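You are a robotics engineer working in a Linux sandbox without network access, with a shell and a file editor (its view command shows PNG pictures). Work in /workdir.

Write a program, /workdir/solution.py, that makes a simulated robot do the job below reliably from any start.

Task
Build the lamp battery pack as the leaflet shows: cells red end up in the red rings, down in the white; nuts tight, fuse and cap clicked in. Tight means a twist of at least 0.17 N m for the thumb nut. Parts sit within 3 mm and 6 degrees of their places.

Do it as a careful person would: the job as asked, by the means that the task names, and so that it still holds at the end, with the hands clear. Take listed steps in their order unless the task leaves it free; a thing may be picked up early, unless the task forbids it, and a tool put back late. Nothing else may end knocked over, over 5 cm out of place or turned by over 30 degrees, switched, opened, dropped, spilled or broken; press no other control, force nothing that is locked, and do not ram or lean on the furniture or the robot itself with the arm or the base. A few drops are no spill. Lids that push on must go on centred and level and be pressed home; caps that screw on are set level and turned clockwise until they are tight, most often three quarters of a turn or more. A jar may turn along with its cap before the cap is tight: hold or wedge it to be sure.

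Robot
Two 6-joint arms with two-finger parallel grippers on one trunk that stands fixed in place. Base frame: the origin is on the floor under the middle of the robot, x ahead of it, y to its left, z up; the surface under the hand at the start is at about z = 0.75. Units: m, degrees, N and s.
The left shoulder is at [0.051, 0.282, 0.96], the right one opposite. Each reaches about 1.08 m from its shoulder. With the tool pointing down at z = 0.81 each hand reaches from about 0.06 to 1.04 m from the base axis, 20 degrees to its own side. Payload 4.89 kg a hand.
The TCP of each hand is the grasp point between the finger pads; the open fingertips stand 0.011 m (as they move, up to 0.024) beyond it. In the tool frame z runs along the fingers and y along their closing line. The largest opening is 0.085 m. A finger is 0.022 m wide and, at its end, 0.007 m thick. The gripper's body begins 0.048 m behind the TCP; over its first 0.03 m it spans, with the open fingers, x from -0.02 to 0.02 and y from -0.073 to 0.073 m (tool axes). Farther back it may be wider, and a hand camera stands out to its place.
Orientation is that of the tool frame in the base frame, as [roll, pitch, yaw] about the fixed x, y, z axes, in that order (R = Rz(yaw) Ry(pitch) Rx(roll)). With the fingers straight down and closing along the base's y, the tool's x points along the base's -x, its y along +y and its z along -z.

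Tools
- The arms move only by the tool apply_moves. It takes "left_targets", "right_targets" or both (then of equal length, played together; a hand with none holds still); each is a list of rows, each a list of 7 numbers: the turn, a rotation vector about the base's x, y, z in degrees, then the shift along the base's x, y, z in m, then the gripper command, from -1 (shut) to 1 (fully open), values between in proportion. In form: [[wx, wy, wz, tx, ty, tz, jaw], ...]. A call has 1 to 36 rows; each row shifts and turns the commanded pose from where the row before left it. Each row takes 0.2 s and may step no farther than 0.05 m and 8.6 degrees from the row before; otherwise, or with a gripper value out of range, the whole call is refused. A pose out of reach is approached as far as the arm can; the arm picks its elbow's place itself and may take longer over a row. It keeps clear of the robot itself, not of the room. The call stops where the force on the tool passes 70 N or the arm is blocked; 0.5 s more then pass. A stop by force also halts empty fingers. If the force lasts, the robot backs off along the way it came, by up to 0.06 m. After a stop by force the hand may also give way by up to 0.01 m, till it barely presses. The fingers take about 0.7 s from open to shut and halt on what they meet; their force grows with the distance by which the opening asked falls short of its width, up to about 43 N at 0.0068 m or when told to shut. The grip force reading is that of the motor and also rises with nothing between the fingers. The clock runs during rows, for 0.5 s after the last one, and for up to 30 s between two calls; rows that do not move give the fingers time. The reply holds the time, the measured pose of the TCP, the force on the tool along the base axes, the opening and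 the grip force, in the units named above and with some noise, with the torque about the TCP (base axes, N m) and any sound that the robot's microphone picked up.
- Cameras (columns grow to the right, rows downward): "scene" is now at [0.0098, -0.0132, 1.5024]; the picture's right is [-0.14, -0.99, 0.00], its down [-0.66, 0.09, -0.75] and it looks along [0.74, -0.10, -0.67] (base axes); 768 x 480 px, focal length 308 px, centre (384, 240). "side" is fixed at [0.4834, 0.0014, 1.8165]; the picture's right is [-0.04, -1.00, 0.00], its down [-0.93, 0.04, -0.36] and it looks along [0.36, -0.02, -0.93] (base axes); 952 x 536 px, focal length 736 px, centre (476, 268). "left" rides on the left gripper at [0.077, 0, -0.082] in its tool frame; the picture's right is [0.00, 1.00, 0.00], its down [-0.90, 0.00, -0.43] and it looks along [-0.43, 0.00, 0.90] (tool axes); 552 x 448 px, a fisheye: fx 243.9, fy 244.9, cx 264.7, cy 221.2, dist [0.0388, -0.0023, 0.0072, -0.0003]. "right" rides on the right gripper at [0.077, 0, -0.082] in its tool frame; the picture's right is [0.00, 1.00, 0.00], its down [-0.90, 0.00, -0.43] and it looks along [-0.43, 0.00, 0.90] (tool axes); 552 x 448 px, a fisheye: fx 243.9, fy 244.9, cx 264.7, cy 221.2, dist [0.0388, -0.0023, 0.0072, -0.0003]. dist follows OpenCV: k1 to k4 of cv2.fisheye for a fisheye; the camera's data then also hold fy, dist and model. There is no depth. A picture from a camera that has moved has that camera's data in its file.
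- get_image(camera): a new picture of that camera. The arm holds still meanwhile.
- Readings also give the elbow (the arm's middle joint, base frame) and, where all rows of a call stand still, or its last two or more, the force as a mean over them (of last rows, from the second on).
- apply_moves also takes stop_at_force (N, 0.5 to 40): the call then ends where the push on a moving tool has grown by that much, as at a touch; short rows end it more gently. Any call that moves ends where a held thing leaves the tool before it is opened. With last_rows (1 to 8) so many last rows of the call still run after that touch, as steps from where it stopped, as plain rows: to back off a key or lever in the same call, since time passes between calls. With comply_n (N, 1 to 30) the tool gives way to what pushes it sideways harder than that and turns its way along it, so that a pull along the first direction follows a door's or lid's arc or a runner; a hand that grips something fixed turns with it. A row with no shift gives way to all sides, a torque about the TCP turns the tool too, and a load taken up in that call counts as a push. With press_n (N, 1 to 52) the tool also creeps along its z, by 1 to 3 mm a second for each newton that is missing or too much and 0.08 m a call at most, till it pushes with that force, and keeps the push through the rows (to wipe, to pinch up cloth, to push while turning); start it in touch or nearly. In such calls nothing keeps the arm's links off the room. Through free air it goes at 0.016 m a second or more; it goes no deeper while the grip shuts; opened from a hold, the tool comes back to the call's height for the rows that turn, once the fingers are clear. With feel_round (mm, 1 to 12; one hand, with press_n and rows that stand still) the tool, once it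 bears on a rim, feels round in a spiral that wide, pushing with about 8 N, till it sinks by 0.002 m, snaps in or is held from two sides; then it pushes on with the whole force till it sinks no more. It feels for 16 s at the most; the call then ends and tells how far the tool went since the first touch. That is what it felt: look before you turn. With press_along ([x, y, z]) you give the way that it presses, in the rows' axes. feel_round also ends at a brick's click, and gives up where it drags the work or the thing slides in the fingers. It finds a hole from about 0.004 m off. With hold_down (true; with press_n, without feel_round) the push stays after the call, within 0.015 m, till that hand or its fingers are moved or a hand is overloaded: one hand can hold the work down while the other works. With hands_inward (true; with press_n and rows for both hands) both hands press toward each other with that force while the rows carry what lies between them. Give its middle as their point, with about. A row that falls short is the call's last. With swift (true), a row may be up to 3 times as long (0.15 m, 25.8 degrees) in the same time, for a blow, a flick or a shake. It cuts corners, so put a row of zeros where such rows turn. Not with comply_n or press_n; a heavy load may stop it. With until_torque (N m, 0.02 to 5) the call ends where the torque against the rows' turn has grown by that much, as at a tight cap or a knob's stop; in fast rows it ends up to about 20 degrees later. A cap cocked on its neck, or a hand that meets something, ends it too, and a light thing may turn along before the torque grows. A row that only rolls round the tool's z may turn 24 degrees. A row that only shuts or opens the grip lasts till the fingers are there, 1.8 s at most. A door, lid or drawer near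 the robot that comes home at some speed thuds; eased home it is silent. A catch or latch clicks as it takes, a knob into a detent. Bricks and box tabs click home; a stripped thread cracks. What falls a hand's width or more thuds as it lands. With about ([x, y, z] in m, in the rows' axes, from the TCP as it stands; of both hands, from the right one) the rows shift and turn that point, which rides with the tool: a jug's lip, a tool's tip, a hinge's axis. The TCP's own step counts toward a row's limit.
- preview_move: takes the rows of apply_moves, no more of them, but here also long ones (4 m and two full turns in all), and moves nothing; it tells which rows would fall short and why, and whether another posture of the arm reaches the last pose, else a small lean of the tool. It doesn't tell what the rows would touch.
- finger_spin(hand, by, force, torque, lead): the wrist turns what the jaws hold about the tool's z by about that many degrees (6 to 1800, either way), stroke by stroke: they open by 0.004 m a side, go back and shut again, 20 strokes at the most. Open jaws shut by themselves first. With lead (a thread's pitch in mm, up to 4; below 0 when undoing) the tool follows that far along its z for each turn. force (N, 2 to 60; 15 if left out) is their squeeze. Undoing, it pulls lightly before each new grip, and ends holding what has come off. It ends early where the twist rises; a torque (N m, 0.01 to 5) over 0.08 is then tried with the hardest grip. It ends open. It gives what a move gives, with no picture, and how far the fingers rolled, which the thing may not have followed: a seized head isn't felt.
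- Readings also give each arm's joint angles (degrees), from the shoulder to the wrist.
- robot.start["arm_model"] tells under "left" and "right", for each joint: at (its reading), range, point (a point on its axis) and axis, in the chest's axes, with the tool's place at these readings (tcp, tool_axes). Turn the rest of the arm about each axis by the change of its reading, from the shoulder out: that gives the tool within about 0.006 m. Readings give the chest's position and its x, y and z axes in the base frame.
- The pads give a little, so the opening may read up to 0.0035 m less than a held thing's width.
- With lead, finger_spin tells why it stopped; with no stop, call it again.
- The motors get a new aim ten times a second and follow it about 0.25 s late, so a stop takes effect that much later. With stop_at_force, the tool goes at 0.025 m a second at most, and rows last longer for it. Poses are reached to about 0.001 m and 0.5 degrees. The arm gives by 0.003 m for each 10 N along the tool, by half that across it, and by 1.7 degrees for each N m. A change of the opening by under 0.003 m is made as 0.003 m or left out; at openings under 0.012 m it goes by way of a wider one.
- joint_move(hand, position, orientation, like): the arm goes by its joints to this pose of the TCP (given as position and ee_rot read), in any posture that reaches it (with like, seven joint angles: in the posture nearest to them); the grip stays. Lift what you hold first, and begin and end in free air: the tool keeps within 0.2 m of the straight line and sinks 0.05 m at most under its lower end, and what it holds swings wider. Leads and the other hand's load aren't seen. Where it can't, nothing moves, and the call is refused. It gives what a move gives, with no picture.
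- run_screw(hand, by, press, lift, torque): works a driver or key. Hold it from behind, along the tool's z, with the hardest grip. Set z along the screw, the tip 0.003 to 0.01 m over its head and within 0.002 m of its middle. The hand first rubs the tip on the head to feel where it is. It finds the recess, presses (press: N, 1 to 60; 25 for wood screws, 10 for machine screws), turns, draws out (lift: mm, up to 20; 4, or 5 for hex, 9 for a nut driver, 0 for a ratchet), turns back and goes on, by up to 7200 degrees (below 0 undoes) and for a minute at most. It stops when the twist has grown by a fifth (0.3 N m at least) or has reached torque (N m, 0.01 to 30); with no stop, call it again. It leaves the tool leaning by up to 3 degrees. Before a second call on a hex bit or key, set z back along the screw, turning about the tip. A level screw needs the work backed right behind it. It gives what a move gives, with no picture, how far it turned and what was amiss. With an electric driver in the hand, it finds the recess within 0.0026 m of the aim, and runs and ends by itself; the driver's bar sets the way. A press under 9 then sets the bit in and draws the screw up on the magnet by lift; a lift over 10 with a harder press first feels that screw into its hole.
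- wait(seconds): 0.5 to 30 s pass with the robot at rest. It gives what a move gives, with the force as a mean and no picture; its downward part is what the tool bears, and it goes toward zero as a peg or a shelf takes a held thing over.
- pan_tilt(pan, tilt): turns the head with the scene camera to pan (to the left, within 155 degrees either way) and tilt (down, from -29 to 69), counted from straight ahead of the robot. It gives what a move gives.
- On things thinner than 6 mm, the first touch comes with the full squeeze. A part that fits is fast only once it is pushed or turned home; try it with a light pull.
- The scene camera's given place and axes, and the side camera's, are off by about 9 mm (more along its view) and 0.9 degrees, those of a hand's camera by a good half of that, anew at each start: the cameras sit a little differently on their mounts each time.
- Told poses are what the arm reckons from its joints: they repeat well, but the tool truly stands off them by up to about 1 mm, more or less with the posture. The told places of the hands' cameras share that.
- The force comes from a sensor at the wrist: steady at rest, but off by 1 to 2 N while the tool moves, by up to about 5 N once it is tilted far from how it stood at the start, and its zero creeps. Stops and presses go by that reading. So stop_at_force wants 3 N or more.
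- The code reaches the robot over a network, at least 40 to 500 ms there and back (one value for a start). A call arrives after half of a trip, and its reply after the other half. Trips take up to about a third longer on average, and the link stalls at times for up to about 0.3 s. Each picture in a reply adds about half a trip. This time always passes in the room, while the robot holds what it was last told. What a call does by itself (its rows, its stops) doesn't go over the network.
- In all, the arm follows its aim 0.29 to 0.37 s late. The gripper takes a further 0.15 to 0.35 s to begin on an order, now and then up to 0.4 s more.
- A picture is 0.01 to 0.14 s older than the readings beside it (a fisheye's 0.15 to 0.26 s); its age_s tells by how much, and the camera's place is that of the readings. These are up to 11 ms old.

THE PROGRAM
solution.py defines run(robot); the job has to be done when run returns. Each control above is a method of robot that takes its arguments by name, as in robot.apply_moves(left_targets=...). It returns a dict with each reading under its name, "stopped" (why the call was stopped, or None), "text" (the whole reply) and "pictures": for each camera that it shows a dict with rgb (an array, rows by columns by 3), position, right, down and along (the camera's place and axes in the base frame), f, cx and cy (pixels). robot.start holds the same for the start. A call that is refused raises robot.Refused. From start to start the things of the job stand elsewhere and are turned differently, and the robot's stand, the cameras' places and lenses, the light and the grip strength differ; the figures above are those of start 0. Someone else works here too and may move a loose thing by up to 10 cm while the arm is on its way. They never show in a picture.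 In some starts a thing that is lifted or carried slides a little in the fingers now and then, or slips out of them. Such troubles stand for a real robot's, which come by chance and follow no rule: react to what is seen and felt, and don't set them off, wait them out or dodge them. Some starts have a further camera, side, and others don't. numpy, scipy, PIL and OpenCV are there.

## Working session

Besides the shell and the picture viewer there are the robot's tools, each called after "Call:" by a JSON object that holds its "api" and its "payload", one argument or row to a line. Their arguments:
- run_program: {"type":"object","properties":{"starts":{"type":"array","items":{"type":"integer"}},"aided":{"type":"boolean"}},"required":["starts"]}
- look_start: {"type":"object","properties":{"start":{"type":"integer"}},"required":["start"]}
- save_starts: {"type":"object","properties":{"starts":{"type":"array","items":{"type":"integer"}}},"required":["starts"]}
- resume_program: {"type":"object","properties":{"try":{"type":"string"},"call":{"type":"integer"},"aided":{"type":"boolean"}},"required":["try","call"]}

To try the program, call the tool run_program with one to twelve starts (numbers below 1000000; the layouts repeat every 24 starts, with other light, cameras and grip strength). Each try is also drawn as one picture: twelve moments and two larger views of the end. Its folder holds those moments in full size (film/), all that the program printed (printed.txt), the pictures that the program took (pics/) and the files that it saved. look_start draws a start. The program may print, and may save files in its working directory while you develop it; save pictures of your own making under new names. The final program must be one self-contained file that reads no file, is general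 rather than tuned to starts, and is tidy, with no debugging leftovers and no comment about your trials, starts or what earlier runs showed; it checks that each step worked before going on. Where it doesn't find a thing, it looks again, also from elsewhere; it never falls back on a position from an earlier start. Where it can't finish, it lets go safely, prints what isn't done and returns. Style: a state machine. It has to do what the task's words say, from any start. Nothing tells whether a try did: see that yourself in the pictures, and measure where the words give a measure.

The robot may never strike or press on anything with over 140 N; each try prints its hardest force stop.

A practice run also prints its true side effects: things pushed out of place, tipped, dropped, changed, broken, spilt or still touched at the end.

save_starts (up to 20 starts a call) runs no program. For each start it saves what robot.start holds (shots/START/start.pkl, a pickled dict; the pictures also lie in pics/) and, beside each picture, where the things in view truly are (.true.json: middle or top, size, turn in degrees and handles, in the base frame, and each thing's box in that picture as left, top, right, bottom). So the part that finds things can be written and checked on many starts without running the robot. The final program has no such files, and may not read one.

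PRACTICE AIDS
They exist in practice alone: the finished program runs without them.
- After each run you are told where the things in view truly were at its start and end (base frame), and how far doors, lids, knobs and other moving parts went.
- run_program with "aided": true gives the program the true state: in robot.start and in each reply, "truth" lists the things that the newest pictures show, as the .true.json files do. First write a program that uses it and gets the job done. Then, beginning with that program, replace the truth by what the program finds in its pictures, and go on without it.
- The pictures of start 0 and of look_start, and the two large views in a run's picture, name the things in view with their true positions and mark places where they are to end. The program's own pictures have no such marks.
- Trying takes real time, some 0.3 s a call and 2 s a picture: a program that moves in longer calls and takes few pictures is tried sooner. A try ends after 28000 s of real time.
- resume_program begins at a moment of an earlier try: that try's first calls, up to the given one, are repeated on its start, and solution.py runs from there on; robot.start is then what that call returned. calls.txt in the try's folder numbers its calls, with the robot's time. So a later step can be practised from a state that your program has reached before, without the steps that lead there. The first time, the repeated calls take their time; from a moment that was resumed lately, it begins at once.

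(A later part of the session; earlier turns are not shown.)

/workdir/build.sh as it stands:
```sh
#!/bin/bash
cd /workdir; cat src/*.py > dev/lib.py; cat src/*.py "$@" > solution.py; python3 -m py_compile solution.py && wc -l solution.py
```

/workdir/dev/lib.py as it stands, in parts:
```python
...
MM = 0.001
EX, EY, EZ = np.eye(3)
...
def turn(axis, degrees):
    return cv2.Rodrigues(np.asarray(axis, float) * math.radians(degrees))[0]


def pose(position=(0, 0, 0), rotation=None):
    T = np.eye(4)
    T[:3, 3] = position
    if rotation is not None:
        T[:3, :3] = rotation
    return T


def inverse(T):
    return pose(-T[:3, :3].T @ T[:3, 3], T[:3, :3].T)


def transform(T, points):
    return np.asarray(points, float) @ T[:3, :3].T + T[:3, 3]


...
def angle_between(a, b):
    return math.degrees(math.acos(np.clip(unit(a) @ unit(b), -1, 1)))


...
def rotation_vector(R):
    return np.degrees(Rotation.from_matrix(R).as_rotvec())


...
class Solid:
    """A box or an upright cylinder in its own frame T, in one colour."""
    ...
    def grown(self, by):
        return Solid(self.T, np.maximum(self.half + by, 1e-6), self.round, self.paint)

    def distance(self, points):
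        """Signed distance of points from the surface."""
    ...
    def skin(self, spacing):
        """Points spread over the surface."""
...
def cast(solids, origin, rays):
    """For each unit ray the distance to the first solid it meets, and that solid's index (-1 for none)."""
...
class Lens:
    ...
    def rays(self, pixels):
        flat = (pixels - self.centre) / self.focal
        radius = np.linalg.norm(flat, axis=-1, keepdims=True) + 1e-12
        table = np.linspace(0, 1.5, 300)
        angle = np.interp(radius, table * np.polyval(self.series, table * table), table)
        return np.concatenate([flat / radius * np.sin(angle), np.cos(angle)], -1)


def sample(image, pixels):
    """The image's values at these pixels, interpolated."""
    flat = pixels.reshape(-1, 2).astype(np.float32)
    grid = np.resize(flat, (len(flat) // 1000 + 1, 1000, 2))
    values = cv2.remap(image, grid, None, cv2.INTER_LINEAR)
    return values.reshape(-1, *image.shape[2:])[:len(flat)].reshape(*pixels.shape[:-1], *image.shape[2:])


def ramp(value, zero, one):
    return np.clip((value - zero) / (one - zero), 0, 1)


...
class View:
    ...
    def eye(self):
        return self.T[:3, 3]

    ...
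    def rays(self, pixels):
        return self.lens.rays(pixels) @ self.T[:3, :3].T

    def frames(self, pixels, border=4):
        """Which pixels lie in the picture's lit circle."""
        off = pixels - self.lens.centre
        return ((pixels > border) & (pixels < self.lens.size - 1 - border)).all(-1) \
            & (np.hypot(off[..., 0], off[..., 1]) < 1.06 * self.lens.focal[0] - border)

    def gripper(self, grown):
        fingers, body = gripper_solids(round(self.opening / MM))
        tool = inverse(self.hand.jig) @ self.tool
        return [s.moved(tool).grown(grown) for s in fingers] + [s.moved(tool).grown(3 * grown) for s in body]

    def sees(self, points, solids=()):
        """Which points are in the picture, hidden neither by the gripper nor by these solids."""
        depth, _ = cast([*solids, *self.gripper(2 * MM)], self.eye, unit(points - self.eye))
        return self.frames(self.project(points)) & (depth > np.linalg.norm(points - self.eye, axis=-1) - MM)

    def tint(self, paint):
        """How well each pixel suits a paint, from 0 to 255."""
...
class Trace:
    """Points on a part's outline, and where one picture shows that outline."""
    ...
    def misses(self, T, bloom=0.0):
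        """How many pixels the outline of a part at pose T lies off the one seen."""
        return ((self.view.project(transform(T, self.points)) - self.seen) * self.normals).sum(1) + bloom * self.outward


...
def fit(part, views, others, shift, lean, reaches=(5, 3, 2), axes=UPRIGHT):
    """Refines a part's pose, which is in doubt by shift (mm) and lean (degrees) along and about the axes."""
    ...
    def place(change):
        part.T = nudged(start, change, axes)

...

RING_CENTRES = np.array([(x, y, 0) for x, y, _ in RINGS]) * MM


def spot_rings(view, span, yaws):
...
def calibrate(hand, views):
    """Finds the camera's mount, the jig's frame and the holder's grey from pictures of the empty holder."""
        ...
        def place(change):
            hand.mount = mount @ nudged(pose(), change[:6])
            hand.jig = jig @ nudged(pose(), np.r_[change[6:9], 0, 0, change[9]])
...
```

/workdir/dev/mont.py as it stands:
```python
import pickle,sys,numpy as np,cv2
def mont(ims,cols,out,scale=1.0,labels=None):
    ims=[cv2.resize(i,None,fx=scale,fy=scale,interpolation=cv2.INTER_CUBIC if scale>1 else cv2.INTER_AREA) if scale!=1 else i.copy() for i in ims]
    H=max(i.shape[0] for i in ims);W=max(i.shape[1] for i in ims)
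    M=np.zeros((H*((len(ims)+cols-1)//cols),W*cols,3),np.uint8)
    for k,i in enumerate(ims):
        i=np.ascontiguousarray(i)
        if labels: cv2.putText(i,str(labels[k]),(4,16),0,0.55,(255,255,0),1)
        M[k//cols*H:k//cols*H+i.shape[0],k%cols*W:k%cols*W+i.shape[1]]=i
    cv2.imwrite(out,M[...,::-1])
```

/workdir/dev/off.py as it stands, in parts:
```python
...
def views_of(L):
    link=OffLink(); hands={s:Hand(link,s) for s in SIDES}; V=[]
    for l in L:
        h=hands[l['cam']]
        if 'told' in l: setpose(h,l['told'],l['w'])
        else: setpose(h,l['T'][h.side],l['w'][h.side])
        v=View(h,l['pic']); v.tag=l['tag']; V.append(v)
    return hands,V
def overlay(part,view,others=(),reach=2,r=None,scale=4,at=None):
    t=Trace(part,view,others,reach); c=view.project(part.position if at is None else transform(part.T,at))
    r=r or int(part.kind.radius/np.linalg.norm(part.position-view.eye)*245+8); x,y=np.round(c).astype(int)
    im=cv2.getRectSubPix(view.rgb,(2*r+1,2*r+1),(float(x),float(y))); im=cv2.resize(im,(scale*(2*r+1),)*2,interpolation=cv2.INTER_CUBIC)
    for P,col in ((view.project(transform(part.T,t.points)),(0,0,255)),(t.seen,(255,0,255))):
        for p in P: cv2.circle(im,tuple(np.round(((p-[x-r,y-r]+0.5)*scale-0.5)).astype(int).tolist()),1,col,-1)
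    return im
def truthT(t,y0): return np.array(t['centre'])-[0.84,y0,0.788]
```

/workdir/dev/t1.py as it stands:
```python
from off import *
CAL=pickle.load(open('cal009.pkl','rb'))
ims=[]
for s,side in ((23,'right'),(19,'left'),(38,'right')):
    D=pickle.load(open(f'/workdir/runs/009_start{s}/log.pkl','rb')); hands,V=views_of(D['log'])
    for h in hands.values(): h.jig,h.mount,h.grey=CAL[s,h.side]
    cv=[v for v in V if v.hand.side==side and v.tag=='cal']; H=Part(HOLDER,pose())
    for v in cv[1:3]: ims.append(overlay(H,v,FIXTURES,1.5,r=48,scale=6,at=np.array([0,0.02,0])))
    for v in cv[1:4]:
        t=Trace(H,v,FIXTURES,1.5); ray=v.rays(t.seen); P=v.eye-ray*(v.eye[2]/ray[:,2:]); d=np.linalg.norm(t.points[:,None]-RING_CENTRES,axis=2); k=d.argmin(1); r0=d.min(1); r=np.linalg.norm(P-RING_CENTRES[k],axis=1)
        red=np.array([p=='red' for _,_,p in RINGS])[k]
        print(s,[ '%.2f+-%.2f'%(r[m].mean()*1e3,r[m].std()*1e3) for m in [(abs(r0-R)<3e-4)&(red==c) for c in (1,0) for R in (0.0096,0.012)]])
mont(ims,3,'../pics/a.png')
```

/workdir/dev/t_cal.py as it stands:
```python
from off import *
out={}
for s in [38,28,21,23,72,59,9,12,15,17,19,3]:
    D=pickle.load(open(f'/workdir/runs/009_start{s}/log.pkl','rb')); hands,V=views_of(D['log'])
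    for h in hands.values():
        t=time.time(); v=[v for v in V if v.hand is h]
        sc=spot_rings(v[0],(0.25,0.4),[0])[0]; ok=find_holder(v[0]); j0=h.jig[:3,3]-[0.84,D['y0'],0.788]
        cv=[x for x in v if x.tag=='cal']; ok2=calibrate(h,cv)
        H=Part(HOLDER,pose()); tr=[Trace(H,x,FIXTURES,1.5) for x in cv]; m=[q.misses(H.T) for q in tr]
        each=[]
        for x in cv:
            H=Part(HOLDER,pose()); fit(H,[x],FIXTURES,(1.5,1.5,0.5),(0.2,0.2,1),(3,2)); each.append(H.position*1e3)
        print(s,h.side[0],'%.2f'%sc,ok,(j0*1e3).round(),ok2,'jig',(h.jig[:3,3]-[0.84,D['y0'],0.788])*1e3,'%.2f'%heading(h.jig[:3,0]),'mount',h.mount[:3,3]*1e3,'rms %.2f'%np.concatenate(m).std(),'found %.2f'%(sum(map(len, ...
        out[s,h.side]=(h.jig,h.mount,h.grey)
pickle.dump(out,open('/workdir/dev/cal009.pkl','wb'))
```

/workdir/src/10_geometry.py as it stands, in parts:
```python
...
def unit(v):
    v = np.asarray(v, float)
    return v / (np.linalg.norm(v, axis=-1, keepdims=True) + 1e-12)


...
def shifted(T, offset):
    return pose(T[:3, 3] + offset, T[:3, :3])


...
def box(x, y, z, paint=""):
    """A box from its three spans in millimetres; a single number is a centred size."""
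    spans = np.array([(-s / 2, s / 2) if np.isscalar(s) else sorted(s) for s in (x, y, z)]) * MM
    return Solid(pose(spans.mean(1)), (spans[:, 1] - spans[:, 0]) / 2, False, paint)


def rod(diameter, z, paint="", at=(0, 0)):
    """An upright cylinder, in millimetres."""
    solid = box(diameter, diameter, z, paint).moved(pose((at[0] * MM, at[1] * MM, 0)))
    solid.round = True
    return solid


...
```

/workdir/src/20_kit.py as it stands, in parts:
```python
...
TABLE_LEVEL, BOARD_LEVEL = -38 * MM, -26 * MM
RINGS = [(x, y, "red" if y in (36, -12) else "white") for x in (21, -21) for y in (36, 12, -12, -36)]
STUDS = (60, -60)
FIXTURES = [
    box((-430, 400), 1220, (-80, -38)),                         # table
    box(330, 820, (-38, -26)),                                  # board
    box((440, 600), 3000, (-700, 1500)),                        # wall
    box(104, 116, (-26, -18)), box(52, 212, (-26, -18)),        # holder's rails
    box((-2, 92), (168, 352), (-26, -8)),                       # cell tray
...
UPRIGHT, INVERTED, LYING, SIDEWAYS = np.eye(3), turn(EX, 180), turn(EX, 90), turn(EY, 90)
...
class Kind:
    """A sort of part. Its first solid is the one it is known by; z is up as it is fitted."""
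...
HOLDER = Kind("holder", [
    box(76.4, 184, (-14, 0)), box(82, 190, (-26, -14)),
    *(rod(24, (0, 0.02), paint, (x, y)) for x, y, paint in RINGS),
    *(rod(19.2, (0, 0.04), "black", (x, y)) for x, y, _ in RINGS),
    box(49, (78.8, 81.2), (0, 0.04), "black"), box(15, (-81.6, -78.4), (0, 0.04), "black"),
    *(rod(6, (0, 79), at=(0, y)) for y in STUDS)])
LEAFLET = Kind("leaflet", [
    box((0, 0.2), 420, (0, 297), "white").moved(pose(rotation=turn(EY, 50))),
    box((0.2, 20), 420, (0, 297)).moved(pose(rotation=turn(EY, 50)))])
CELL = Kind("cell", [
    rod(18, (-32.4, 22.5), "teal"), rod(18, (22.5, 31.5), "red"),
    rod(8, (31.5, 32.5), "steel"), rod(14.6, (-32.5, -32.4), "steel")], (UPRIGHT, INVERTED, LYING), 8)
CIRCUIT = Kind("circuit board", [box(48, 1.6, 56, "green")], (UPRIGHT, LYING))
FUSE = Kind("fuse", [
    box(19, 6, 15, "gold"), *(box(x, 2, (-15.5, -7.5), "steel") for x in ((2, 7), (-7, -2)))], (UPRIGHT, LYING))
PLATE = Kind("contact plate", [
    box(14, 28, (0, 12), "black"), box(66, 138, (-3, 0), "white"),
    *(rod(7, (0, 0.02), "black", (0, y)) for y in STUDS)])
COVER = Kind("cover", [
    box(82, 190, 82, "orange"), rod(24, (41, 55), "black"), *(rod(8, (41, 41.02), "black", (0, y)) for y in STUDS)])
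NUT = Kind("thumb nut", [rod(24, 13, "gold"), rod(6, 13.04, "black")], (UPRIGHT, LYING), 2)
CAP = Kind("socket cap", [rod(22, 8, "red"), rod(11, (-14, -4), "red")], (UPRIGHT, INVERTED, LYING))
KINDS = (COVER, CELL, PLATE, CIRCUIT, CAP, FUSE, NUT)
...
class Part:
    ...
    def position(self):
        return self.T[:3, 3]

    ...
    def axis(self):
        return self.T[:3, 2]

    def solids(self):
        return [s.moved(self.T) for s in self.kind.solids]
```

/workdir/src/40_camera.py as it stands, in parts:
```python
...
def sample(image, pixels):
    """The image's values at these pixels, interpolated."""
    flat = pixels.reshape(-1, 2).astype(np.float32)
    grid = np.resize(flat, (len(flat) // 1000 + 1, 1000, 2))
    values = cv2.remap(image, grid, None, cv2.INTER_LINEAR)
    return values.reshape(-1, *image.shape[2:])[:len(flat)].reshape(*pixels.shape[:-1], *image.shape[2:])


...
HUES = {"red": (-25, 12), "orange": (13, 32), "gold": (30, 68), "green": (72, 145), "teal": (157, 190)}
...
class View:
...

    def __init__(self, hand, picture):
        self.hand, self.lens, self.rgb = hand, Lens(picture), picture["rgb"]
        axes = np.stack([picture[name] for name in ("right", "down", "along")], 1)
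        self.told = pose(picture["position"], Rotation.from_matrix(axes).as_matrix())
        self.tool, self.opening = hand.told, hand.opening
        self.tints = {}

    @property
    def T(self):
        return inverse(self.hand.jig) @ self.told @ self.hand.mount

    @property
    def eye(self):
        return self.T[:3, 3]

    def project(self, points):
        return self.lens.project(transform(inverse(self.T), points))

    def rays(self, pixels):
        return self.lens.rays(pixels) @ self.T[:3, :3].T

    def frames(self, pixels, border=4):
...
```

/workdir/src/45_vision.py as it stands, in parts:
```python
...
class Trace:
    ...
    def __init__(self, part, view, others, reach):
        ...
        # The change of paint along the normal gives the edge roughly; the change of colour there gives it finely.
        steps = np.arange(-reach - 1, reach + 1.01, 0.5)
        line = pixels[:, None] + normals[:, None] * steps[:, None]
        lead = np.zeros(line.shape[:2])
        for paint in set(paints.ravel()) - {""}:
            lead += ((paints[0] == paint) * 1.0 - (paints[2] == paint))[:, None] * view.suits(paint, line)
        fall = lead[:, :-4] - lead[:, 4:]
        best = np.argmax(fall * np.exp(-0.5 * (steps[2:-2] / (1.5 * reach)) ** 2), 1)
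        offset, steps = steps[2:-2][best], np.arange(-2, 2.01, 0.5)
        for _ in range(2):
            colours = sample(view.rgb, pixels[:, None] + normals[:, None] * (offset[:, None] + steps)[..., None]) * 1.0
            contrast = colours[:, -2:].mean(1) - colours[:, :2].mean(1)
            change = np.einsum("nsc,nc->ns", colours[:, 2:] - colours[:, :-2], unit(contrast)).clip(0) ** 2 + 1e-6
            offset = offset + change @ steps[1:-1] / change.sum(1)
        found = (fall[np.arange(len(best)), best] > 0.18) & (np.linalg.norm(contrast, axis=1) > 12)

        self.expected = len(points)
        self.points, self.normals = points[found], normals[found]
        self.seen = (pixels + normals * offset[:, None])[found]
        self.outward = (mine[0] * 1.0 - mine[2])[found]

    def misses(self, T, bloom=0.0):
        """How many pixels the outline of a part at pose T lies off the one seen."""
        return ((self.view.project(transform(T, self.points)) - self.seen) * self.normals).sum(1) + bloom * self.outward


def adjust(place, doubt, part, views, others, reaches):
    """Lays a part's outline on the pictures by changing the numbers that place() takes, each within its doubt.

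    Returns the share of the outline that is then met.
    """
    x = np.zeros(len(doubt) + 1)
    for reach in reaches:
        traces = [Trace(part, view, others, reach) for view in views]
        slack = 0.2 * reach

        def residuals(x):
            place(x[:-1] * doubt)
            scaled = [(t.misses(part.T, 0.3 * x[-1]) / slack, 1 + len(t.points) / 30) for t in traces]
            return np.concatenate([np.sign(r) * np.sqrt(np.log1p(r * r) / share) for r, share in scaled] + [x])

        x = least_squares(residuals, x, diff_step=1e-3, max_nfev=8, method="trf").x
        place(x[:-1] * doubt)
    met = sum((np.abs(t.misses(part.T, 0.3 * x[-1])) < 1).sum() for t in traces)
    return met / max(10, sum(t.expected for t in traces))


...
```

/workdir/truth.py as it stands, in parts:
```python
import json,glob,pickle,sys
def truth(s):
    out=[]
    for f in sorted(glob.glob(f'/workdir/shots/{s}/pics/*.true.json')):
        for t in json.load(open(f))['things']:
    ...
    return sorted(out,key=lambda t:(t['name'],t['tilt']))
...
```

View /workdir/pics/a.png

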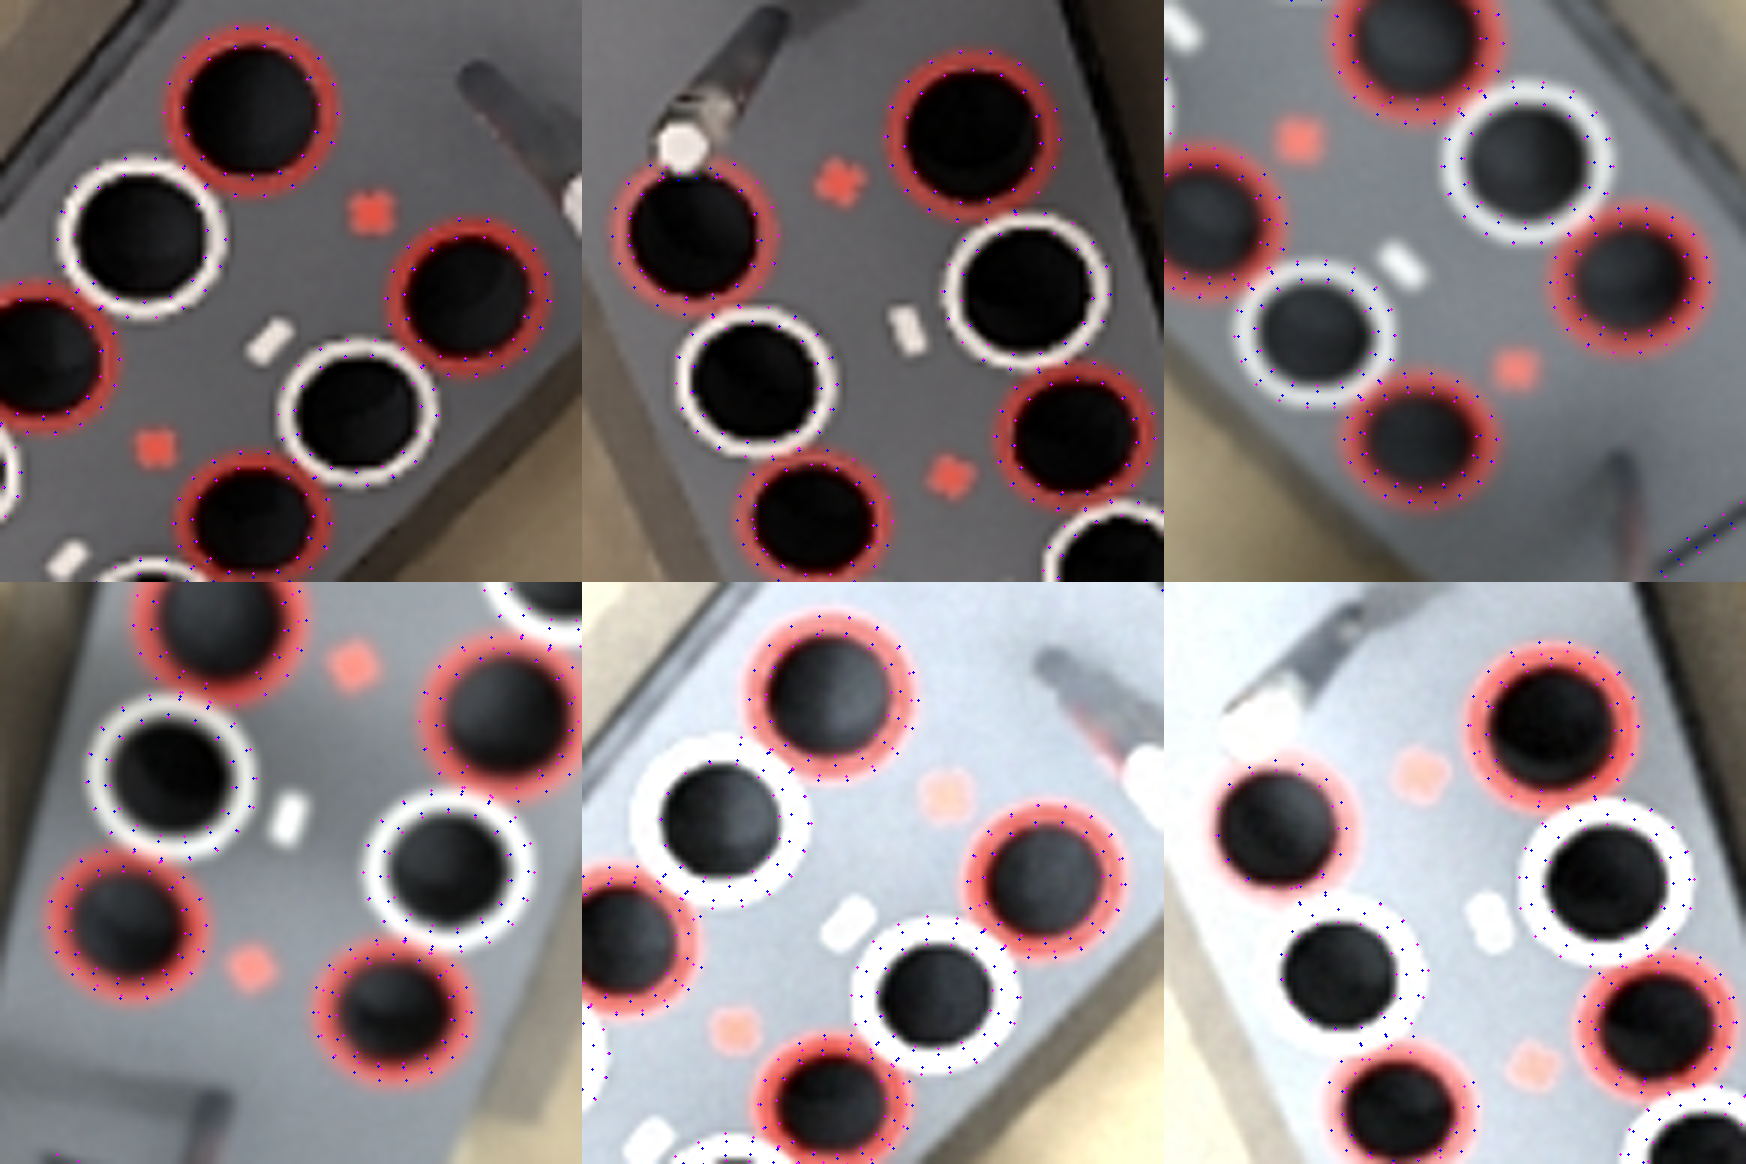

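```bash
cd /workdir && python3 - <<'EOF'
s=open('src/45_vision.py').read()
a=s.index("        offset, steps = steps[2:-2][best]"); b=s.index("        self.expected")
s=s[:a]+'''        offset, steps = steps[2:-2][best], np.arange(-2.5, 2.51, 0.5)
        greyless = 0.8 * np.isin(paints, list(HUES)).any(0)[:, None]
        for _ in range(2):
            light = sample(view.light, pixels[:, None] + normals[:, None] * (offset[:, None] + steps)[..., None])
            contrast = light[:, -3:].mean(1) - light[:, :3].mean(1)
            lighter = contrast.mean(1)
            contrast -= greyless * lighter[:, None]
            change = np.einsum("nsc,nc->ns", light[:, 2:] - light[:, :-2], unit(contrast)).clip(0) ** 2 + 1e-12
            offset = offset + change @ steps[1:-1] / change.sum(1)
        found = (fall[np.arange(len(best)), best] > 0.18) & (np.abs(offset) < reach + 1)

'''+s[b:]
s=s.replace("        self.outward = (mine[0] * 1.0 - mine[2])[found]","        self.darkward = -(lighter / (light.mean((1, 2)) + 0.01)).clip(-1, 1)[found]")
s=s.replace("bloom * self.outward","bloom * self.darkward")
s=s.replace("slack = 0.2 * reach","slack = 0.4 + 0.15 * reach").replace("0.3 * x[-1]","x[-1]").replace("1 + len(t.points) / 30","0.3 + len(t.points) / 100")
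open('src/45_vision.py','w').write(s)
s=open('src/40_camera.py').read()
s=s.replace('''    def project(self, points):
        return self.lens''','''    @property
    def light(self):
        """The picture in linear light, in which blur doesn't shift an edge."""
        return cv2.LUT(self.rgb, np.linspace(0, 1, 256, dtype=np.float32) ** 2.2)

    def project(self, points):
        return self.lens''')
open('src/40_camera.py','w').write(s)
EOF
./build.sh && cd dev && python3 t_cal.py && python3 t1.py
```

```text
793 solution.py
38 l 0.53 True [-2. -2.  0.] True jig [-0.12  0.4  -0.76] -0.59 mount [ 3.83  3.05 -7.83] rms 0.39 found 0.98 each [0.11 0.11 0.1 ] 5.1s
38 r 0.46 True [-2. -2.  0.] True jig [-0.16  0.07 -0.37] -0.03 mount [ 3.42 -1.6  -3.35] rms 0.84 found 0.88 each [0.07 0.1  0.05] 5.5s
28 l 0.59 True [12. -9.  0.] True jig [ 0.64 -0.35 -0.4 ] -0.13 mount [-0.03 -1.05  2.65] rms 0.39 found 0.99 each [0.09 0.1  0.09] 5.2s
28 r 0.68 True [ 4. -7.  0.] True jig [ 0.28 -0.02 -0.46] -0.15 mount [ 4.26 -1.71  4.8 ] rms 0.31 found 0.99 each [0.07 0.07 0.11] 5.8s
21 l 0.55 True [0. 8. 0.] True jig [-0.36 -0.66  0.25] -0.07 mount [-5.06 -1.88 -7.53] rms 0.39 found 0.99 each [0.1  0.05 0.11] 6.2s
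21 r 0.67 True [ 2. -1.  0.] True jig [ 0.04 -0.14 -0.21] 0.17 mount [ 0.45 -3.04  8.44] rms 0.32 found 0.98 each [0.06 0.05 0.06] 5.4s
23 l 0.50 True [-1.  7.  0.] True jig [0.1  0.03 0.1 ] -0.01 mount [-0.54  1.39 -2.62] rms 0.49 found 0.96 each [0.06 0.1  0.13] 6.5s
23 r 0.69 True [4. 1. 0.] True jig [-0.1  -0.08 -0.36] -0.39 mount [ 0.44 -4.44 -1.87] rms 0.37 found 1.00 each [0.13 0.08 0.11] 5.7s
72 l 0.59 True [-1. -2.  0.] True jig [ 0.61 -0.47  1.03] -0.00 mount [ 3.65 -0.46 -3.83] rms 0.32 found 0.99 each [0.07 0.08 0.1 ] 5.0s
72 r 0.58 True [-8. -5.  0.] True jig [ 0.14 -0.05  0.07] -0.50 mount [  4.77   2.06 -13.09] rms 0.40 found 0.98 each [0.07 0.06 0.12] 4.8s
59 l 0.57 True [-7. 13.  0.] True jig [-1.1   0.27 -0.12] -0.10 mount [ -2.14   0.69 -13.44] rms 0.39 found 1.00 each [0.06 0.1  0.07] 5.0s
59 r 0.66 True [1. 2. 0.] True jig [-0.42  0.45 -0.36] -0.29 mount [-2.33 -3.87 -3.83] rms 0.34 found 1.00 each [0.14 0.09 0.08] 5.1s
9 l 0.54 True [11. -3.  0.] True jig [0.32 1.35 0.49] 0.05 mount [ 1.74 -7.06  3.96] rms 0.43 found 0.95 each [0.1  0.08 0.11] 5.5s
9 r 0.67 True [ 0. -1.  0.] True jig [ 0.1   0.18 -0.6 ] 0.03 mount [ 0.12 -0.18  5.34] rms 0.34 found 0.99 each [0.07 0.15 0.06] 5.7s
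12 l 0.56 True [6. 0. 0.] True jig [-0.15  0.56  0.69] 0.12 mount [ 0.42 -1.83 -1.11] rms 0.38 found 0.99 each [0.08 0.1  0.1 ] 5.0s
12 r 0.64 True [-4.  3.  0.] True jig [-0.3   0.57 -0.11] -0.07 mount [-1.84  3.75  9.22] rms 0.33 found 0.97 each [0.14 0.06 0.09] 4.8s
15 l 0.53 True [-9.  1.  0.] True jig [-0.37  0.43  0.15] -0.19 mount [ 5.49  1.35 -0.84] rms 0.35 found 0.99 each [0.06 0.05 0.06] 5.4s
15 r 0.60 True [ 3. -3.  0.] True jig [-0.68  0.13 -1.07] 0.21 mount [ 2.28 -6.71  0.39] rms 0.43 found 0.95 each [0.05 0.07 0.08] 5.0s
17 l 0.49 True [ 1. -3.  0.] True jig [0.6  0.3  0.13] 0.08 mount [ 0.47 -0.08 -0.61] rms 0.54 found 0.95 each [0.08 0.11 0.12] 5.2s
17 r 0.65 True [-3.  1.  0.] True jig [ 0.3  -0.36 -0.99] -0.36 mount [  0.9    0.92 -10.64] rms 0.37 found 0.99 each [0.12 0.09 0.12] 5.0s
19 l 0.49 True [-9. -1.  0.] True jig [0.31 0.13 0.41] 0.28 mount [0.63 7.85 6.2 ] rms 0.47 found 0.94 each [0.08 0.08 0.07] 5.6s
19 r 0.61 True [-12.  -4.   0.] True jig [ 0.01  0.01 -0.1 ] -0.00 mount [2.   7.43 5.25] rms 0.38 found 0.98 each [0.07 0.11 0.08] 5.8s
3 l 0.52 True [ 4. -1.  0.] True jig [-0.34 -1.42 -0.25] -0.18 mount [ 0.28 -1.94 -2.06] rms 0.47 found 0.96 each [0.07 0.1  0.07] 5.7s
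3 r 0.65 True [ 3. -3.  0.] True jig [-0.16 -0.27 -0.6 ] 0.03 mount [ 3.47 -0.23 11.35] rms 0.31 found 0.99 each [0.11 0.07 0.07] 6.8s
23 ['9.59+-0.13', '12.23+-0.19', '9.73+-0.12', '11.86+-0.15']
23 ['9.63+-0.19', '12.07+-0.60', '9.75+-0.18', '11.89+-0.19']
23 ['9.55+-0.16', '12.32+-0.14', '9.75+-0.16', '11.91+-0.16']
19 ['9.18+-0.19', '12.43+-0.16', '9.35+-0.11', '12.24+-0.11']
19 ['9.25+-0.17', '12.32+-0.35', '9.31+-0.12', '12.22+-0.14']
19 ['9.21+-0.18', '12.12+-0.68', '9.26+-0.13', '12.37+-0.15']
38 ['8.97+-0.16', '12.08+-0.44', '8.82+-0.21', '12.97+-0.22']
38 ['9.10+-0.19', '11.98+-0.64', '8.84+-0.18', '12.96+-0.35']
38 ['8.89+-0.19', '11.32+-0.94', '8.74+-0.15', '13.19+-0.20']
```

```bash
cd /workdir && sed -i 's/rod(24, (0, 0.02), paint/rod(24.2, (0, 0.02), paint/' src/20_kit.py && python3 - <<'EOF'
s=open('src/45_vision.py').read()
s=s.replace("0.45","RING_MATCH").replace("RING_CENTRES = np.array([(x, y, 0) for x, y, _ in RINGS]) * MM\n","RING_CENTRES = np.array([(x, y, 0) for x, y, _ in RINGS]) * MM\nRING_MATCH = 0.36\n")
open('src/45_vision.py','w').write(s)
EOF
cat > src/47_find.py <<'EOF'
# --------------------------------------------------------------------------- finding parts

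VOXEL = 4 * MM
WHOLE_TABLE = (np.array([-0.42, -0.6, TABLE_LEVEL + 3 * MM]), np.array([0.32, 0.6, 0.085]))
WEIGHTS = {"black": 0.6, "white": 0.15, "steel": 0.6, "": 0.0}


def evidence(part, views, others):
    """How much of the pictures a part explains: a sum over its pixels, and the share of its main paint that is met."""
    own, total, met = part.solids(), 0.0, []
    for view in views:
        hull = view.project(transform(part.T, part.kind.skin))
        low, high = hull.min(0), hull.max(0)
        step = max(1.0, (high - low).max() / 40)
        pixels = np.mgrid[low[0]:high[0]:step, low[1]:high[1]:step].reshape(2, -1).T
        pixels = pixels[view.frames(pixels)]
        if len(pixels):
            index = cast(own + list(others) + view.gripper(2 * MM), view.eye, view.rays(pixels))[1]
            for k, solid in enumerate(own):
                suits = view.suits(solid.paint, pixels[index == k])
                total += WEIGHTS.get(solid.paint, 1.0) * (2 * suits - 1).sum() * step ** 2
                if k == 0 and len(suits) > 0.1 * len(pixels):
                    met.append(suits.mean())
    return total, (np.mean(met) if met else None)


def climb(score, positions, rotations, shift, lean, rounds=5):
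    """The pose with the best score, by random steps that shrink from round to round."""
    random = np.random.default_rng(0)
    for scale in 0.6 ** np.arange(rounds):
        parents = np.arange(600) % len(positions)
        fresh = (np.arange(600) >= len(positions))[:, None] * scale
        positions = positions[parents] + random.normal(size=(600, 3)) * shift * fresh
        rotations = Rotation.from_rotvec(random.normal(size=(600, 3)) * lean * fresh, True).as_matrix() @ rotations[parents]
        best = np.argsort(-score(positions, rotations))[:12]
        positions, rotations = positions[best], rotations[best]
    return pose(positions[0], rotations[0])


def guesses(kind, centre, views):
    """For each way a kind can rest, the poses that best fill its paint about a point."""
    main = kind.main
    cloud = Solid(pose(), main.half, main.round).grown(-0.1 * main.half.min()).skin(main.half.max() / 2.5)

    def score(positions, rotations):
        points = np.einsum("nij,mj->nmi", rotations, cloud) + positions[:, None]
        sunk = np.maximum(TABLE_LEVEL - points[..., 2].min(1), 0)
        return np.mean([view.suits(main.paint, view.project(points)).mean(1) for view in views], 0) - 30 * sunk

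    for attitude in kind.attitudes:
        rotations = np.array([turn(EZ, yaw) @ attitude for yaw in range(0, 180, 15)])
        T = climb(score, np.tile(centre, (12, 1)), rotations, main.half.max() / 4 * np.array([1, 1, 0.6]), (12, 12, 10))
        for flip in (UPRIGHT, INVERTED)[:2 if len(kind.attitudes) > 1 else 1]:
            yield Part(kind, T @ pose(rotation=flip) @ inverse(main.T))


def identify(kinds, centre, views, others):
    """The part that best accounts for a patch of paint about a point, or None."""
    views = sorted((v for v in views if v.sees(centre[None], others)[0]), key=lambda v: np.linalg.norm(v.eye - centre))[:7]
    if len(views) < 2:
        return None
    parts = [part for kind in kinds for part in guesses(kind, centre, views)]
    parts = sorted(parts, key=lambda part: -evidence(part, views, others)[0])[:3]
    shares = [fit(part, views, others, 6, 12) for part in parts]
    verdicts = [(*evidence(part, views, others), share, part) for part, share in zip(parts, shares)]
    _, painted, outlined, part = max(verdicts, key=lambda verdict: verdict[0])
    if DEBUG: print('   ',part.kind.name,(part.position*1e3).round(1),round(angle_between(part.axis,EZ)),[(v[3].kind.name[:3],round(v[0]),round(v[1] or 0,2),round(v[2],2)) for v in verdicts],len(views))
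    return part if (painted or 0) > 0.5 and outlined > 0.4 else None


def discover(wanted, views, others, region=WHOLE_TABLE):
    """Finds loose parts in a region. Wanted is a list of kinds, one entry for each part that is looked for."""
    wanted, others, found = list(wanted), list(others), []
    voxels = np.mgrid[tuple(slice(a, b, VOXEL) for a, b in zip(*region))].astype(np.float32)
    shape, voxels = voxels.shape[1:], voxels.reshape(3, -1).T
    paints = list(dict.fromkeys(kind.main.paint for kind in KINDS if kind in wanted))
    votes, framed = np.zeros((len(paints), len(voxels)), np.float32), np.zeros(len(voxels), np.float32)
    for view in views:
        near = np.flatnonzero(np.linalg.norm(voxels - view.eye, axis=1) < 0.45)
        pixels = view.project(voxels[near])
        inside = view.frames(pixels)
        near, (columns, rows) = near[inside], pixels[inside].round().astype(int).T
        framed[near] += 1
        for tally, paint in zip(votes, paints):
            tally[near] += view.tint(paint)[rows, columns] / 255

    for tally, paint in zip(votes, paints):
        likely = np.flatnonzero(tally > np.maximum(1.5, 0.3 * framed))
        likely = likely[np.min([s.distance(voxels[likely]) for s in others], 0) > MM]
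        if not len(likely):
            continue
        seen = np.array([view.sees(voxels[likely], others) for view in views])
        suits = np.array([view.suits(paint, view.project(voxels[likely])) for view in views])
        filled = np.zeros(len(voxels), np.float32)
        filled[likely] = ramp((suits * seen).sum(0) / (seen.sum(0) + 1), 0.35, 0.85)
        failures = 0
        while failures < 4 and (kinds := [k for k in KINDS if k in wanted and k.main.paint == paint]):
            size = min(kind.main.half.max() for kind in kinds)
            dense = ndimage.gaussian_filter(filled.reshape(shape), 0.4 * size / VOXEL, mode="constant").ravel()
            if filled.max() < 0.2:
                break
            centre = voxels[dense.argmax()].astype(float)
            part = identify(kinds, centre, views, others)
            spent = np.linalg.norm(voxels[likely] - centre, axis=1) < (0.5 if part else 1.3) * size
            if part:
                spent |= np.min([s.distance(voxels[likely]) for s in part.solids()], 0) < 2 * VOXEL
                wanted.remove(part.kind)
                others += part.solids()
                found.append(part)
            failures += part is None
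            filled[likely[spent]] = 0
    return found


def find_leaflet(views, others):
    """The leaflet that leans behind the board, known by its white lower margin over the table; or None."""
    face = LEAFLET.main.T[:3, :3]
    along, up = np.linspace(-0.2, 0.2, 21), np.linspace(0.01, 0.07, 5)
    inner, outer = (np.array([(0, y, inset) for y in along] + [(0, s * (0.21 - inset), z) for s in (1, -1) for z in up]) @ face.T
                    for inset in (4 * MM, -5 * MM))
    views = [view for view in views if view.eye[0] > -0.12]

    def score(positions, rotations):
        total = 0
        for view, (cloud, sign) in itertools.product(views, ((inner, 1), (outer, -1))):
            pixels = view.project(np.einsum("nij,mj->nmi", rotations, cloud) + positions[:, None])
            total += sign * (view.suits("white", pixels) * view.frames(pixels)).sum(1)
        return total

    grid = np.array(list(itertools.product(np.arange(0.17, 0.26, 0.012), np.arange(-0.3, 0.3, 0.012), [TABLE_LEVEL])))
    leaflet = Part(LEAFLET, climb(score, grid, np.tile(UPRIGHT, (len(grid), 1, 1)), (0.01, 0.01, 0), (0, 0, 5), 6))
    outlined = fit(leaflet, views, others, (5, 5, 1), (0.1, 3, 2))
    if DEBUG: print('   leaflet',(leaflet.position*1e3).round(1),rotation_vector(leaflet.T[:3,:3]),outlined)
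    return leaflet if outlined > 0.1 else None


DEBUG = False
EOF
sed -i 's/    flat = pixels.reshape(-1, 2).astype(np.float32)/    flat = pixels.reshape(-1, 2).astype(np.float32)/' src/40_camera.py
cat > dev/t_find.py <<'EOF'
from off import *
import lib; lib.DEBUG=len(sys.argv)==2
CAL=pickle.load(open('cal009.pkl','rb'))
NAME={'battery cell':CELL,'circuit board':CIRCUIT,'contact plate':PLATE,'pack cover':COVER,'plug fuse':FUSE,'thumb nut':NUT,'socket cap':CAP}
def mid(p):
    k=p.kind.skin; return transform(p.T,(k.min(0)+k.max(0))/2)
def load(s):
    D=pickle.load(open(f'/workdir/runs/009_start{s}/log.pkl','rb')); hands,V=views_of(D['log'])
    for h in hands.values(): h.jig,h.mount,h.grey=CAL[s,h.side]
    return D,hands,V
if __name__=='__main__':
  for s in map(int,sys.argv[1:]):
    D,hands,V=load(s); t=time.time()
    others=FIXTURES+Part(HOLDER,pose()).solids()
    lf=find_leaflet(V,others); t1=time.time()
    if lf: others=others+lf.solids()
    found=discover([k for k in KINDS for _ in range(k.count)],V,others)
    msg=[]
    for tr in D['log'][0]['truth']:
        if tr['name'] not in NAME: continue
        c=truthT(tr,D['y0']); P=[p for p in found if p.kind is NAME[tr['name']]]
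        if not P: msg.append('MISSING '+tr['name']); continue
        p=min(P,key=lambda p:np.linalg.norm(mid(p)-c)); e=(mid(p)-c)*1e3; tl=angle_between(p.axis,EZ); dt=abs(tl-tr['tilt'])
        if p.kind is NUT: dt=min(dt,abs(180-tl-tr['tilt']))
        if np.abs(e).max()>1.8 or dt>4: msg.append(f"{p.kind.name} {e.round(1)} tilt {tl:.0f}/{tr['tilt']}")
    print(s,len(found),'leaflet',None if lf is None else ((lf.position*1e3).round(),rotation_vector(lf.T[:3,:3]).round(1)),'%.0fs %.0fs'%(t1-t,time.time()-t1),msg,flush=True)
    pickle.dump([(p.kind.name,p.T) for p in found+([lf] if lf else [])],open(f'found{s}.pkl','wb'))
EOF
./build.sh && cd dev && python3 t_find.py 12
```

```text
931 solution.py
   leaflet [202.4   0.3 -32.7] [ 0.26 -0.6   0.27] 0.550709939148073
    cover [  86.2 -254.9   12.9] 0 [('cov', 72107, np.float64(0.95), np.float64(0.84))] 7
    cell [208.2 283.7 -27.2] 90 [('cel', 1931, np.float64(0.86), np.float64(0.67)), ('cel', 1377, np.float64(0.91), np.float64(0.65)), ('cel', 908, np.float64(0.77), np.float64(0.41))] 7
    cell [ 15.2 285.1  11.5] 180 [('cel', 1963, np.float64(0.8), np.float64(0.65)), ('cel', 1963, np.float64(0.8), np.float64(0.65)), ('cel', 608, np.float64(0.87), np.float64(0.4))] 7
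    cell [ 74.3 334.6  10.3] 179 [('cel', 1932, np.float64(0.8), np.float64(0.65)), ('cel', 1932, np.float64(0.8), np.float64(0.65)), ('cel', 82, np.float64(0.83), np.float64(0.4))] 7
    cell [ 14.3 234.6  12.7] 180 [('cel', 1852, np.float64(0.81), np.float64(0.74)), ('cel', 1852, np.float64(0.81), np.float64(0.74)), ('cel', 1033, np.float64(0.86), np.float64(0.51))] 7
    cell [ 74.9 234.7  11.3] 180 [('cel', 3267, np.float64(0.83), np.float64(0.73)), ('cel', 3267, np.float64(0.83), np.float64(0.73)), ('cel', 703, np.float64(0.88), np.float64(0.41))] 7
    cell [193.5 -82.  -12.8] 65 [('cel', 1937, np.float64(0.67), np.float64(0.53)), ('cel', -659, np.float64(0.53), np.float64(0.26)), ('cel', -652, np.float64(0.53), np.float64(0.26))] 7
    cell [ 32.  129.6 -18.8] 156 [('cel', -1810, np.float64(0.44), np.float64(0.25)), ('cel', -1799, np.float64(0.44), np.float64(0.23)), ('cel', -1716, np.float64(0.42), np.float64(0.26))] 7
    cell [-21.8 336.8 -16.2] 179 [('cel', 62, np.float64(0.6), np.float64(0.55)), ('cel', 62, np.float64(0.6), np.float64(0.55)), ('cel', -378, np.float64(0.63), np.float64(0.27))] 7
    cell [207.9 282.5 -27.1] 90 [('cel', 1114, np.float64(0.82), np.float64(0.62)), ('cel', 545, np.float64(0.89), np.float64(0.66)), ('cel', 85, np.float64(0.71), np.float64(0.32))] 7
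    contact plate [ 171.1 -259.1  -30.6] 38 [('con', 24, 0, np.float64(0.23))] 5
    contact plate [ 173.2 -245.9  -24.4] 18 [('con', -21, np.float64(0.93), np.float64(0.16))] 5
    contact plate [173.2 -56.  -35.7] 55 [('con', -330, np.float64(0.86), np.float64(0.05))] 7
    contact plate [327.2 221.8 -39.9] 4 [('con', 174, 0, np.float64(0.33))] 4
    circuit board [-91.7 209.   -0.8] 32 [('cir', -1259, np.float64(0.55), np.float64(0.14)), ('cir', -1251, np.float64(0.55), np.float64(0.14)), ('cir', -1525, np.float64(0.55), np.float64(0.14))] 7
    circuit board [-102.1  215.9   -0.5] 142 [('cir', -2854, np.float64(0.31), np.float64(0.12)), ('cir', -2848, np.float64(0.32), np.float64(0.12)), ('cir', -3330, np.float64(0.3), np.float64(0.11))] 7
    circuit board [-89.2 188.9  18. ] 149 [('cir', -2980, np.float64(0.47), np.float64(0.19)), ('cir', -2977, np.float64(0.47), np.float64(0.19)), ('cir', -5907, np.float64(0.32), np.float64(0.17))] 7
    socket cap [-90.  359.9  -7.5] 33 [('soc', 1718, np.float64(0.97), np.float64(0.82)), ('soc', 1719, np.float64(0.97), np.float64(0.82)), ('soc', 1599, np.float64(0.97), np.float64(0.55))] 7
    thumb nut [  17.9 -385.8  -20.1] 3 [('thu', 1254, np.float64(0.91), np.float64(0.8)), ('thu', 1254, np.float64(0.91), np.float64(0.8)), ('thu', 1065, np.float64(0.89), np.float64(0.56))] 6
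    thumb nut [-182.7  355.3  -34.5] 98 [('fus', 816, np.float64(0.99), np.float64(0.78)), ('thu', 879, np.float64(0.9), np.float64(0.69)), ('thu', 882, np.float64(0.9), np.float64(0.69))] 7
    fuse [-153.3 -186.6  -19.9] 52 [('fus', 759, np.float64(0.91), np.float64(0.31)), ('fus', 828, np.float64(0.92), np.float64(0.36)), ('fus', 544, np.float64(0.9), np.float64(0.28))] 7
    fuse [-151.5 -186.4  -22.8] 30 [('fus', 743, np.float64(0.92), np.float64(0.35)), ('fus', 701, np.float64(0.85), np.float64(0.33)), ('fus', 561, np.float64(0.91), np.float64(0.26))] 7
    fuse [ 226.1 -169.1    6.7] 119 [('fus', 85, np.float64(0.64), np.float64(0.34)), ('fus', 61, np.float64(0.62), np.float64(0.33)), ('fus', 12, np.float64(0.62), np.float64(0.4))] 7
    fuse [  12.8 -381.6  -11.5] 80 [('fus', 327, np.float64(0.94), np.float64(0.79)), ('fus', 38, np.float64(0.62), np.float64(0.29)), ('fus', 431, np.float64(0.92), np.float64(0.3))] 7
12 12 leaflet (array([202.,   0., -33.]), array([ 0.3, -0.6,  0.3])) 3s 72s ['cell [-0.6  0.2 -2.7] tilt 65/50', 'cell [-2.8 -0.   1.9] tilt 90/90', 'cell [-19.7 104.9   6.7] tilt 180/0', 'cell [-0.7 -0.1  2.7] tilt 180/180', 'cell [ -0.6  -0.1 -22.2] tilt 179/0', 'MISSING circuit board', 'MISSING contact plate', 'cover [ 0.3  0.1 -2.1] tilt 0/0', 'MISSING plug fuse', 'thumb nut [ 172.9 -195.8   -0.1] tilt 3/0', 'socket cap [ 2.4 -1.  -0.8] tilt 33/0']
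```

```bash
cd /workdir/dev && cat > dims.py <<'EOF'
from off import *
from truth import truth
Y0={0:-0.06,1:-0.01,2:0.04}
DATA={}
for s in Y0:
    hands,V=views_of(pickle.load(open(f'../runs/004_start{s}/log.pkl','rb')))
    for h in hands.values():
        h.jig=pose((0.84,Y0[s],0.788)); calibrate(h,[v for v in V if v.hand is h and v.tag=='cal'])
    DATA[s]=(hands,V)
pickle.dump(DATA,open('data004.pkl','wb'))
EOF
python3 dims.py; cat > dims2.py <<'EOF'
from off import *
from truth import truth
Y0={0:-0.06,1:-0.01,2:0.04}; DATA=pickle.load(open('data004.pkl','rb'))
base=FIXTURES+Part(HOLDER,pose()).solids()
def study(name,make,p0,place,far=0.26,show=4):
    p=np.array(p0,float); kind=Kind(name,make(*p)); items=[]
    for s in Y0:
        hands,V=DATA[s]
        for t in truth(s):
            if t['name']!=name: continue
            T=place(t,truthT(t,Y0[s]))
            if T is None: continue
            side='left' if T[1,3]>0.02 else 'right'
            vs=[v for v in V if v.hand.side==side and np.linalg.norm(v.eye-T[:3,3])<far and v.sees(T[None,:3,3])[0]]
            if len(vs)>=2: items.append((Part(kind,T),vs,T.copy()))
    for it in range(4):
        kind=Kind(name,make(*p)); tr=[]
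        for part,vs,T0 in items:
            part.kind=kind; fit(part,vs,base,1,(0.2,0.2,3) if abs(part.axis[2])>0.9 or 1 else 3,(3,2))
            for v in vs:
                t=Trace(part,v,base,2 if it>1 else 4)
                if len(t.points)==0: continue
                k=np.argmin([np.abs(s.distance(t.points)) +1e-7*(len(kind.solids)-i) for i,s in enumerate(kind.solids)],0)
                c=np.array([s.T[:3,3] for s in kind.solids])[k]; hf=np.array([s.half for s in kind.solids])[k]
                tr.append((len(tr),part,t,k,(t.points-c)/hf))
        idx={id(part):i for i,(part,_,_) in enumerate(items)}; n=len(p)
        def res(x):
            S=make(*x[:n]); C=np.array([s.T[:3,3] for s in S]); H=np.array([s.half for s in S]); out=[]
            for _,part,t,k,u in tr:
                t.points=C[k]+u*H[k]; i=idx[id(part)]; out.append(t.misses(shifted(part.T,x[n+1+3*i:n+4+3*i]*MM),x[n]))
            pri=[(part.position[2]+x[n+3+3*i]*MM-T0[2,3])/MM*5 for i,(part,_,T0) in enumerate(items)]
            return np.concatenate(out+[pri,(x[:n]-p0)*0.3])
        r=least_squares(res,np.r_[p,np.zeros(1+3*len(items))],loss='soft_l1',f_scale=0.5); p=r.x[:n]
    print(name,len(items),len(tr),p,'bloom %.2f'%r.x[n],'rms %.2f'%r.fun.std(),[round((pt.position[2]-T0[2,3])*1e3,1) for pt,_,T0 in items])
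    kind=Kind(name,make(*p)); ims=[]
    for part,vs,_ in items[:show]:
        part.kind=kind; v=min(vs,key=lambda v:np.linalg.norm(v.eye-part.position)); im=overlay(part,v,base,2,scale=5); ims.append(cv2.resize(im,(400,400),interpolation=cv2.INTER_AREA))
    return ims
ims=[]
cell=lambda d,a,b,c,e,f: [rod(d,(-32.4,a),'teal'),rod(e,(a,b),'red'),rod(c,(b,32.5),'steel'),rod(f,(-32.5,-32.4),'steel')]
ims+=study('battery cell',cell,[18,22.5,31.5,8,18,14.6],lambda t,c: pose(np.r_[c[:2],0.0065 if c[2]<0.008 else 0.0105],UPRIGHT if t['tilt']==0 else INVERTED),show=24)[::3][:4]
ims+=study('pack cover',lambda w,l,h,d,t,e: [box(w,l,(0,h),'orange'),rod(d,(h,t),'black'),*(rod(e,(h,h+.02),'black',(0,y)) for y in STUDS)],[82,190,80,24,96,8],lambda t,c: pose(np.r_[c[:2],-0.026],turn(EZ,t['yaw']+90)),0.32,2)
ims+=study('thumb nut',lambda d,h,e: [rod(d,(0,h),'gold'),rod(e,(0,h+.02),'black')],[24,13,6],lambda t,c: None if t['tilt'] else pose(np.r_[c[:2],-0.026 if c[2]>-0.025 else -0.038]),show=2)
ims+=study('contact plate',lambda a,b,c,w,l,e: [box(a,b,(0,c),'black'),box(w,l,(-3,0),'white'),*(rod(e,(0,.02),'black',(0,y)) for y in STUDS)],[14,28,12,66,138,7],lambda t,c: pose(np.r_[c[:2],-0.013]),show=2)
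ims+=study('socket cap',lambda d,h: [rod(d,(-h,0),'red')],[22,8],lambda t,c: pose(np.r_[c[:2],-0.002]),show=1)
ims+=study('circuit board',lambda w,h,t: [box(w,t,(0,h),'green')],[48,56,1.6],lambda t,c: pose(np.r_[c[:2],-0.022]),show=1)
def fp(t,c):
    best=[]
    return pose(np.r_[c[:2],-0.023],turn(EZ,t['yaw']+90)@LYING)
ims+=study('plug fuse',lambda w,a,b,c,e,f,g: [box(w,6,(a,b),'gold'),*(box(x,g,(c,a),'steel') for x in ((e,f),(-f,-e)))],[19,-3.5,11.5,-11.5,2,7,2],fp,0.3)
mont(ims,4,'../pics/a.png')
EOF
python3 dims2.py
```

```text
battery cell 17 92 [17.9  20.21 31.31  7.22 18.   14.55] bloom -0.31 rms 0.56 [np.float64(0.1), np.float64(-0.1), np.float64(0.1), np.float64(0.1), np.float64(-0.2), np.float64(0.0), np.float64(0.1), np.float64(1.1), np.float64(0.8), np.float64(0.6), np.float64(0.5), np.float64(0.3), np.float64(-0.2), np.float64(0.7), np.float64(0.9), np.float64(0.5), np.float64(0.4)]
pack cover 3 9 [ 82.19 190.06  79.46  25.2   95.44   6.72] bloom -0.32 rms 0.41 [np.float64(-0.8), np.float64(0.6), np.float64(0.4)]
thumb nut 4 25 [23.09 12.29  6.44] bloom -0.61 rms 0.63 [np.float64(0.3), np.float64(0.7), np.float64(0.1), np.float64(0.5)]
contact plate 3 21 [ 14.48  28.13  11.34  64.99 136.87   7.49] bloom 0.30 rms 0.62 [np.float64(0.2), np.float64(0.3), np.float64(0.1)]
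socket cap 3 18 [21.51  8.  ] bloom -0.20 rms 0.71 [np.float64(-1.9), np.float64(-1.3), np.float64(-1.6)]
circuit board 3 22 [48.34 55.93  0.88] bloom 0.08 rms 0.48 [np.float64(-0.2), np.float64(0.3), np.float64(-0.0)]
plug fuse 3 31 [ 18.57  -3.84  10.9  -10.39   2.05   7.18   2.01] bloom -0.59 rms 0.85 [np.float64(-0.4), np.float64(1.1), np.float64(0.8)]
```

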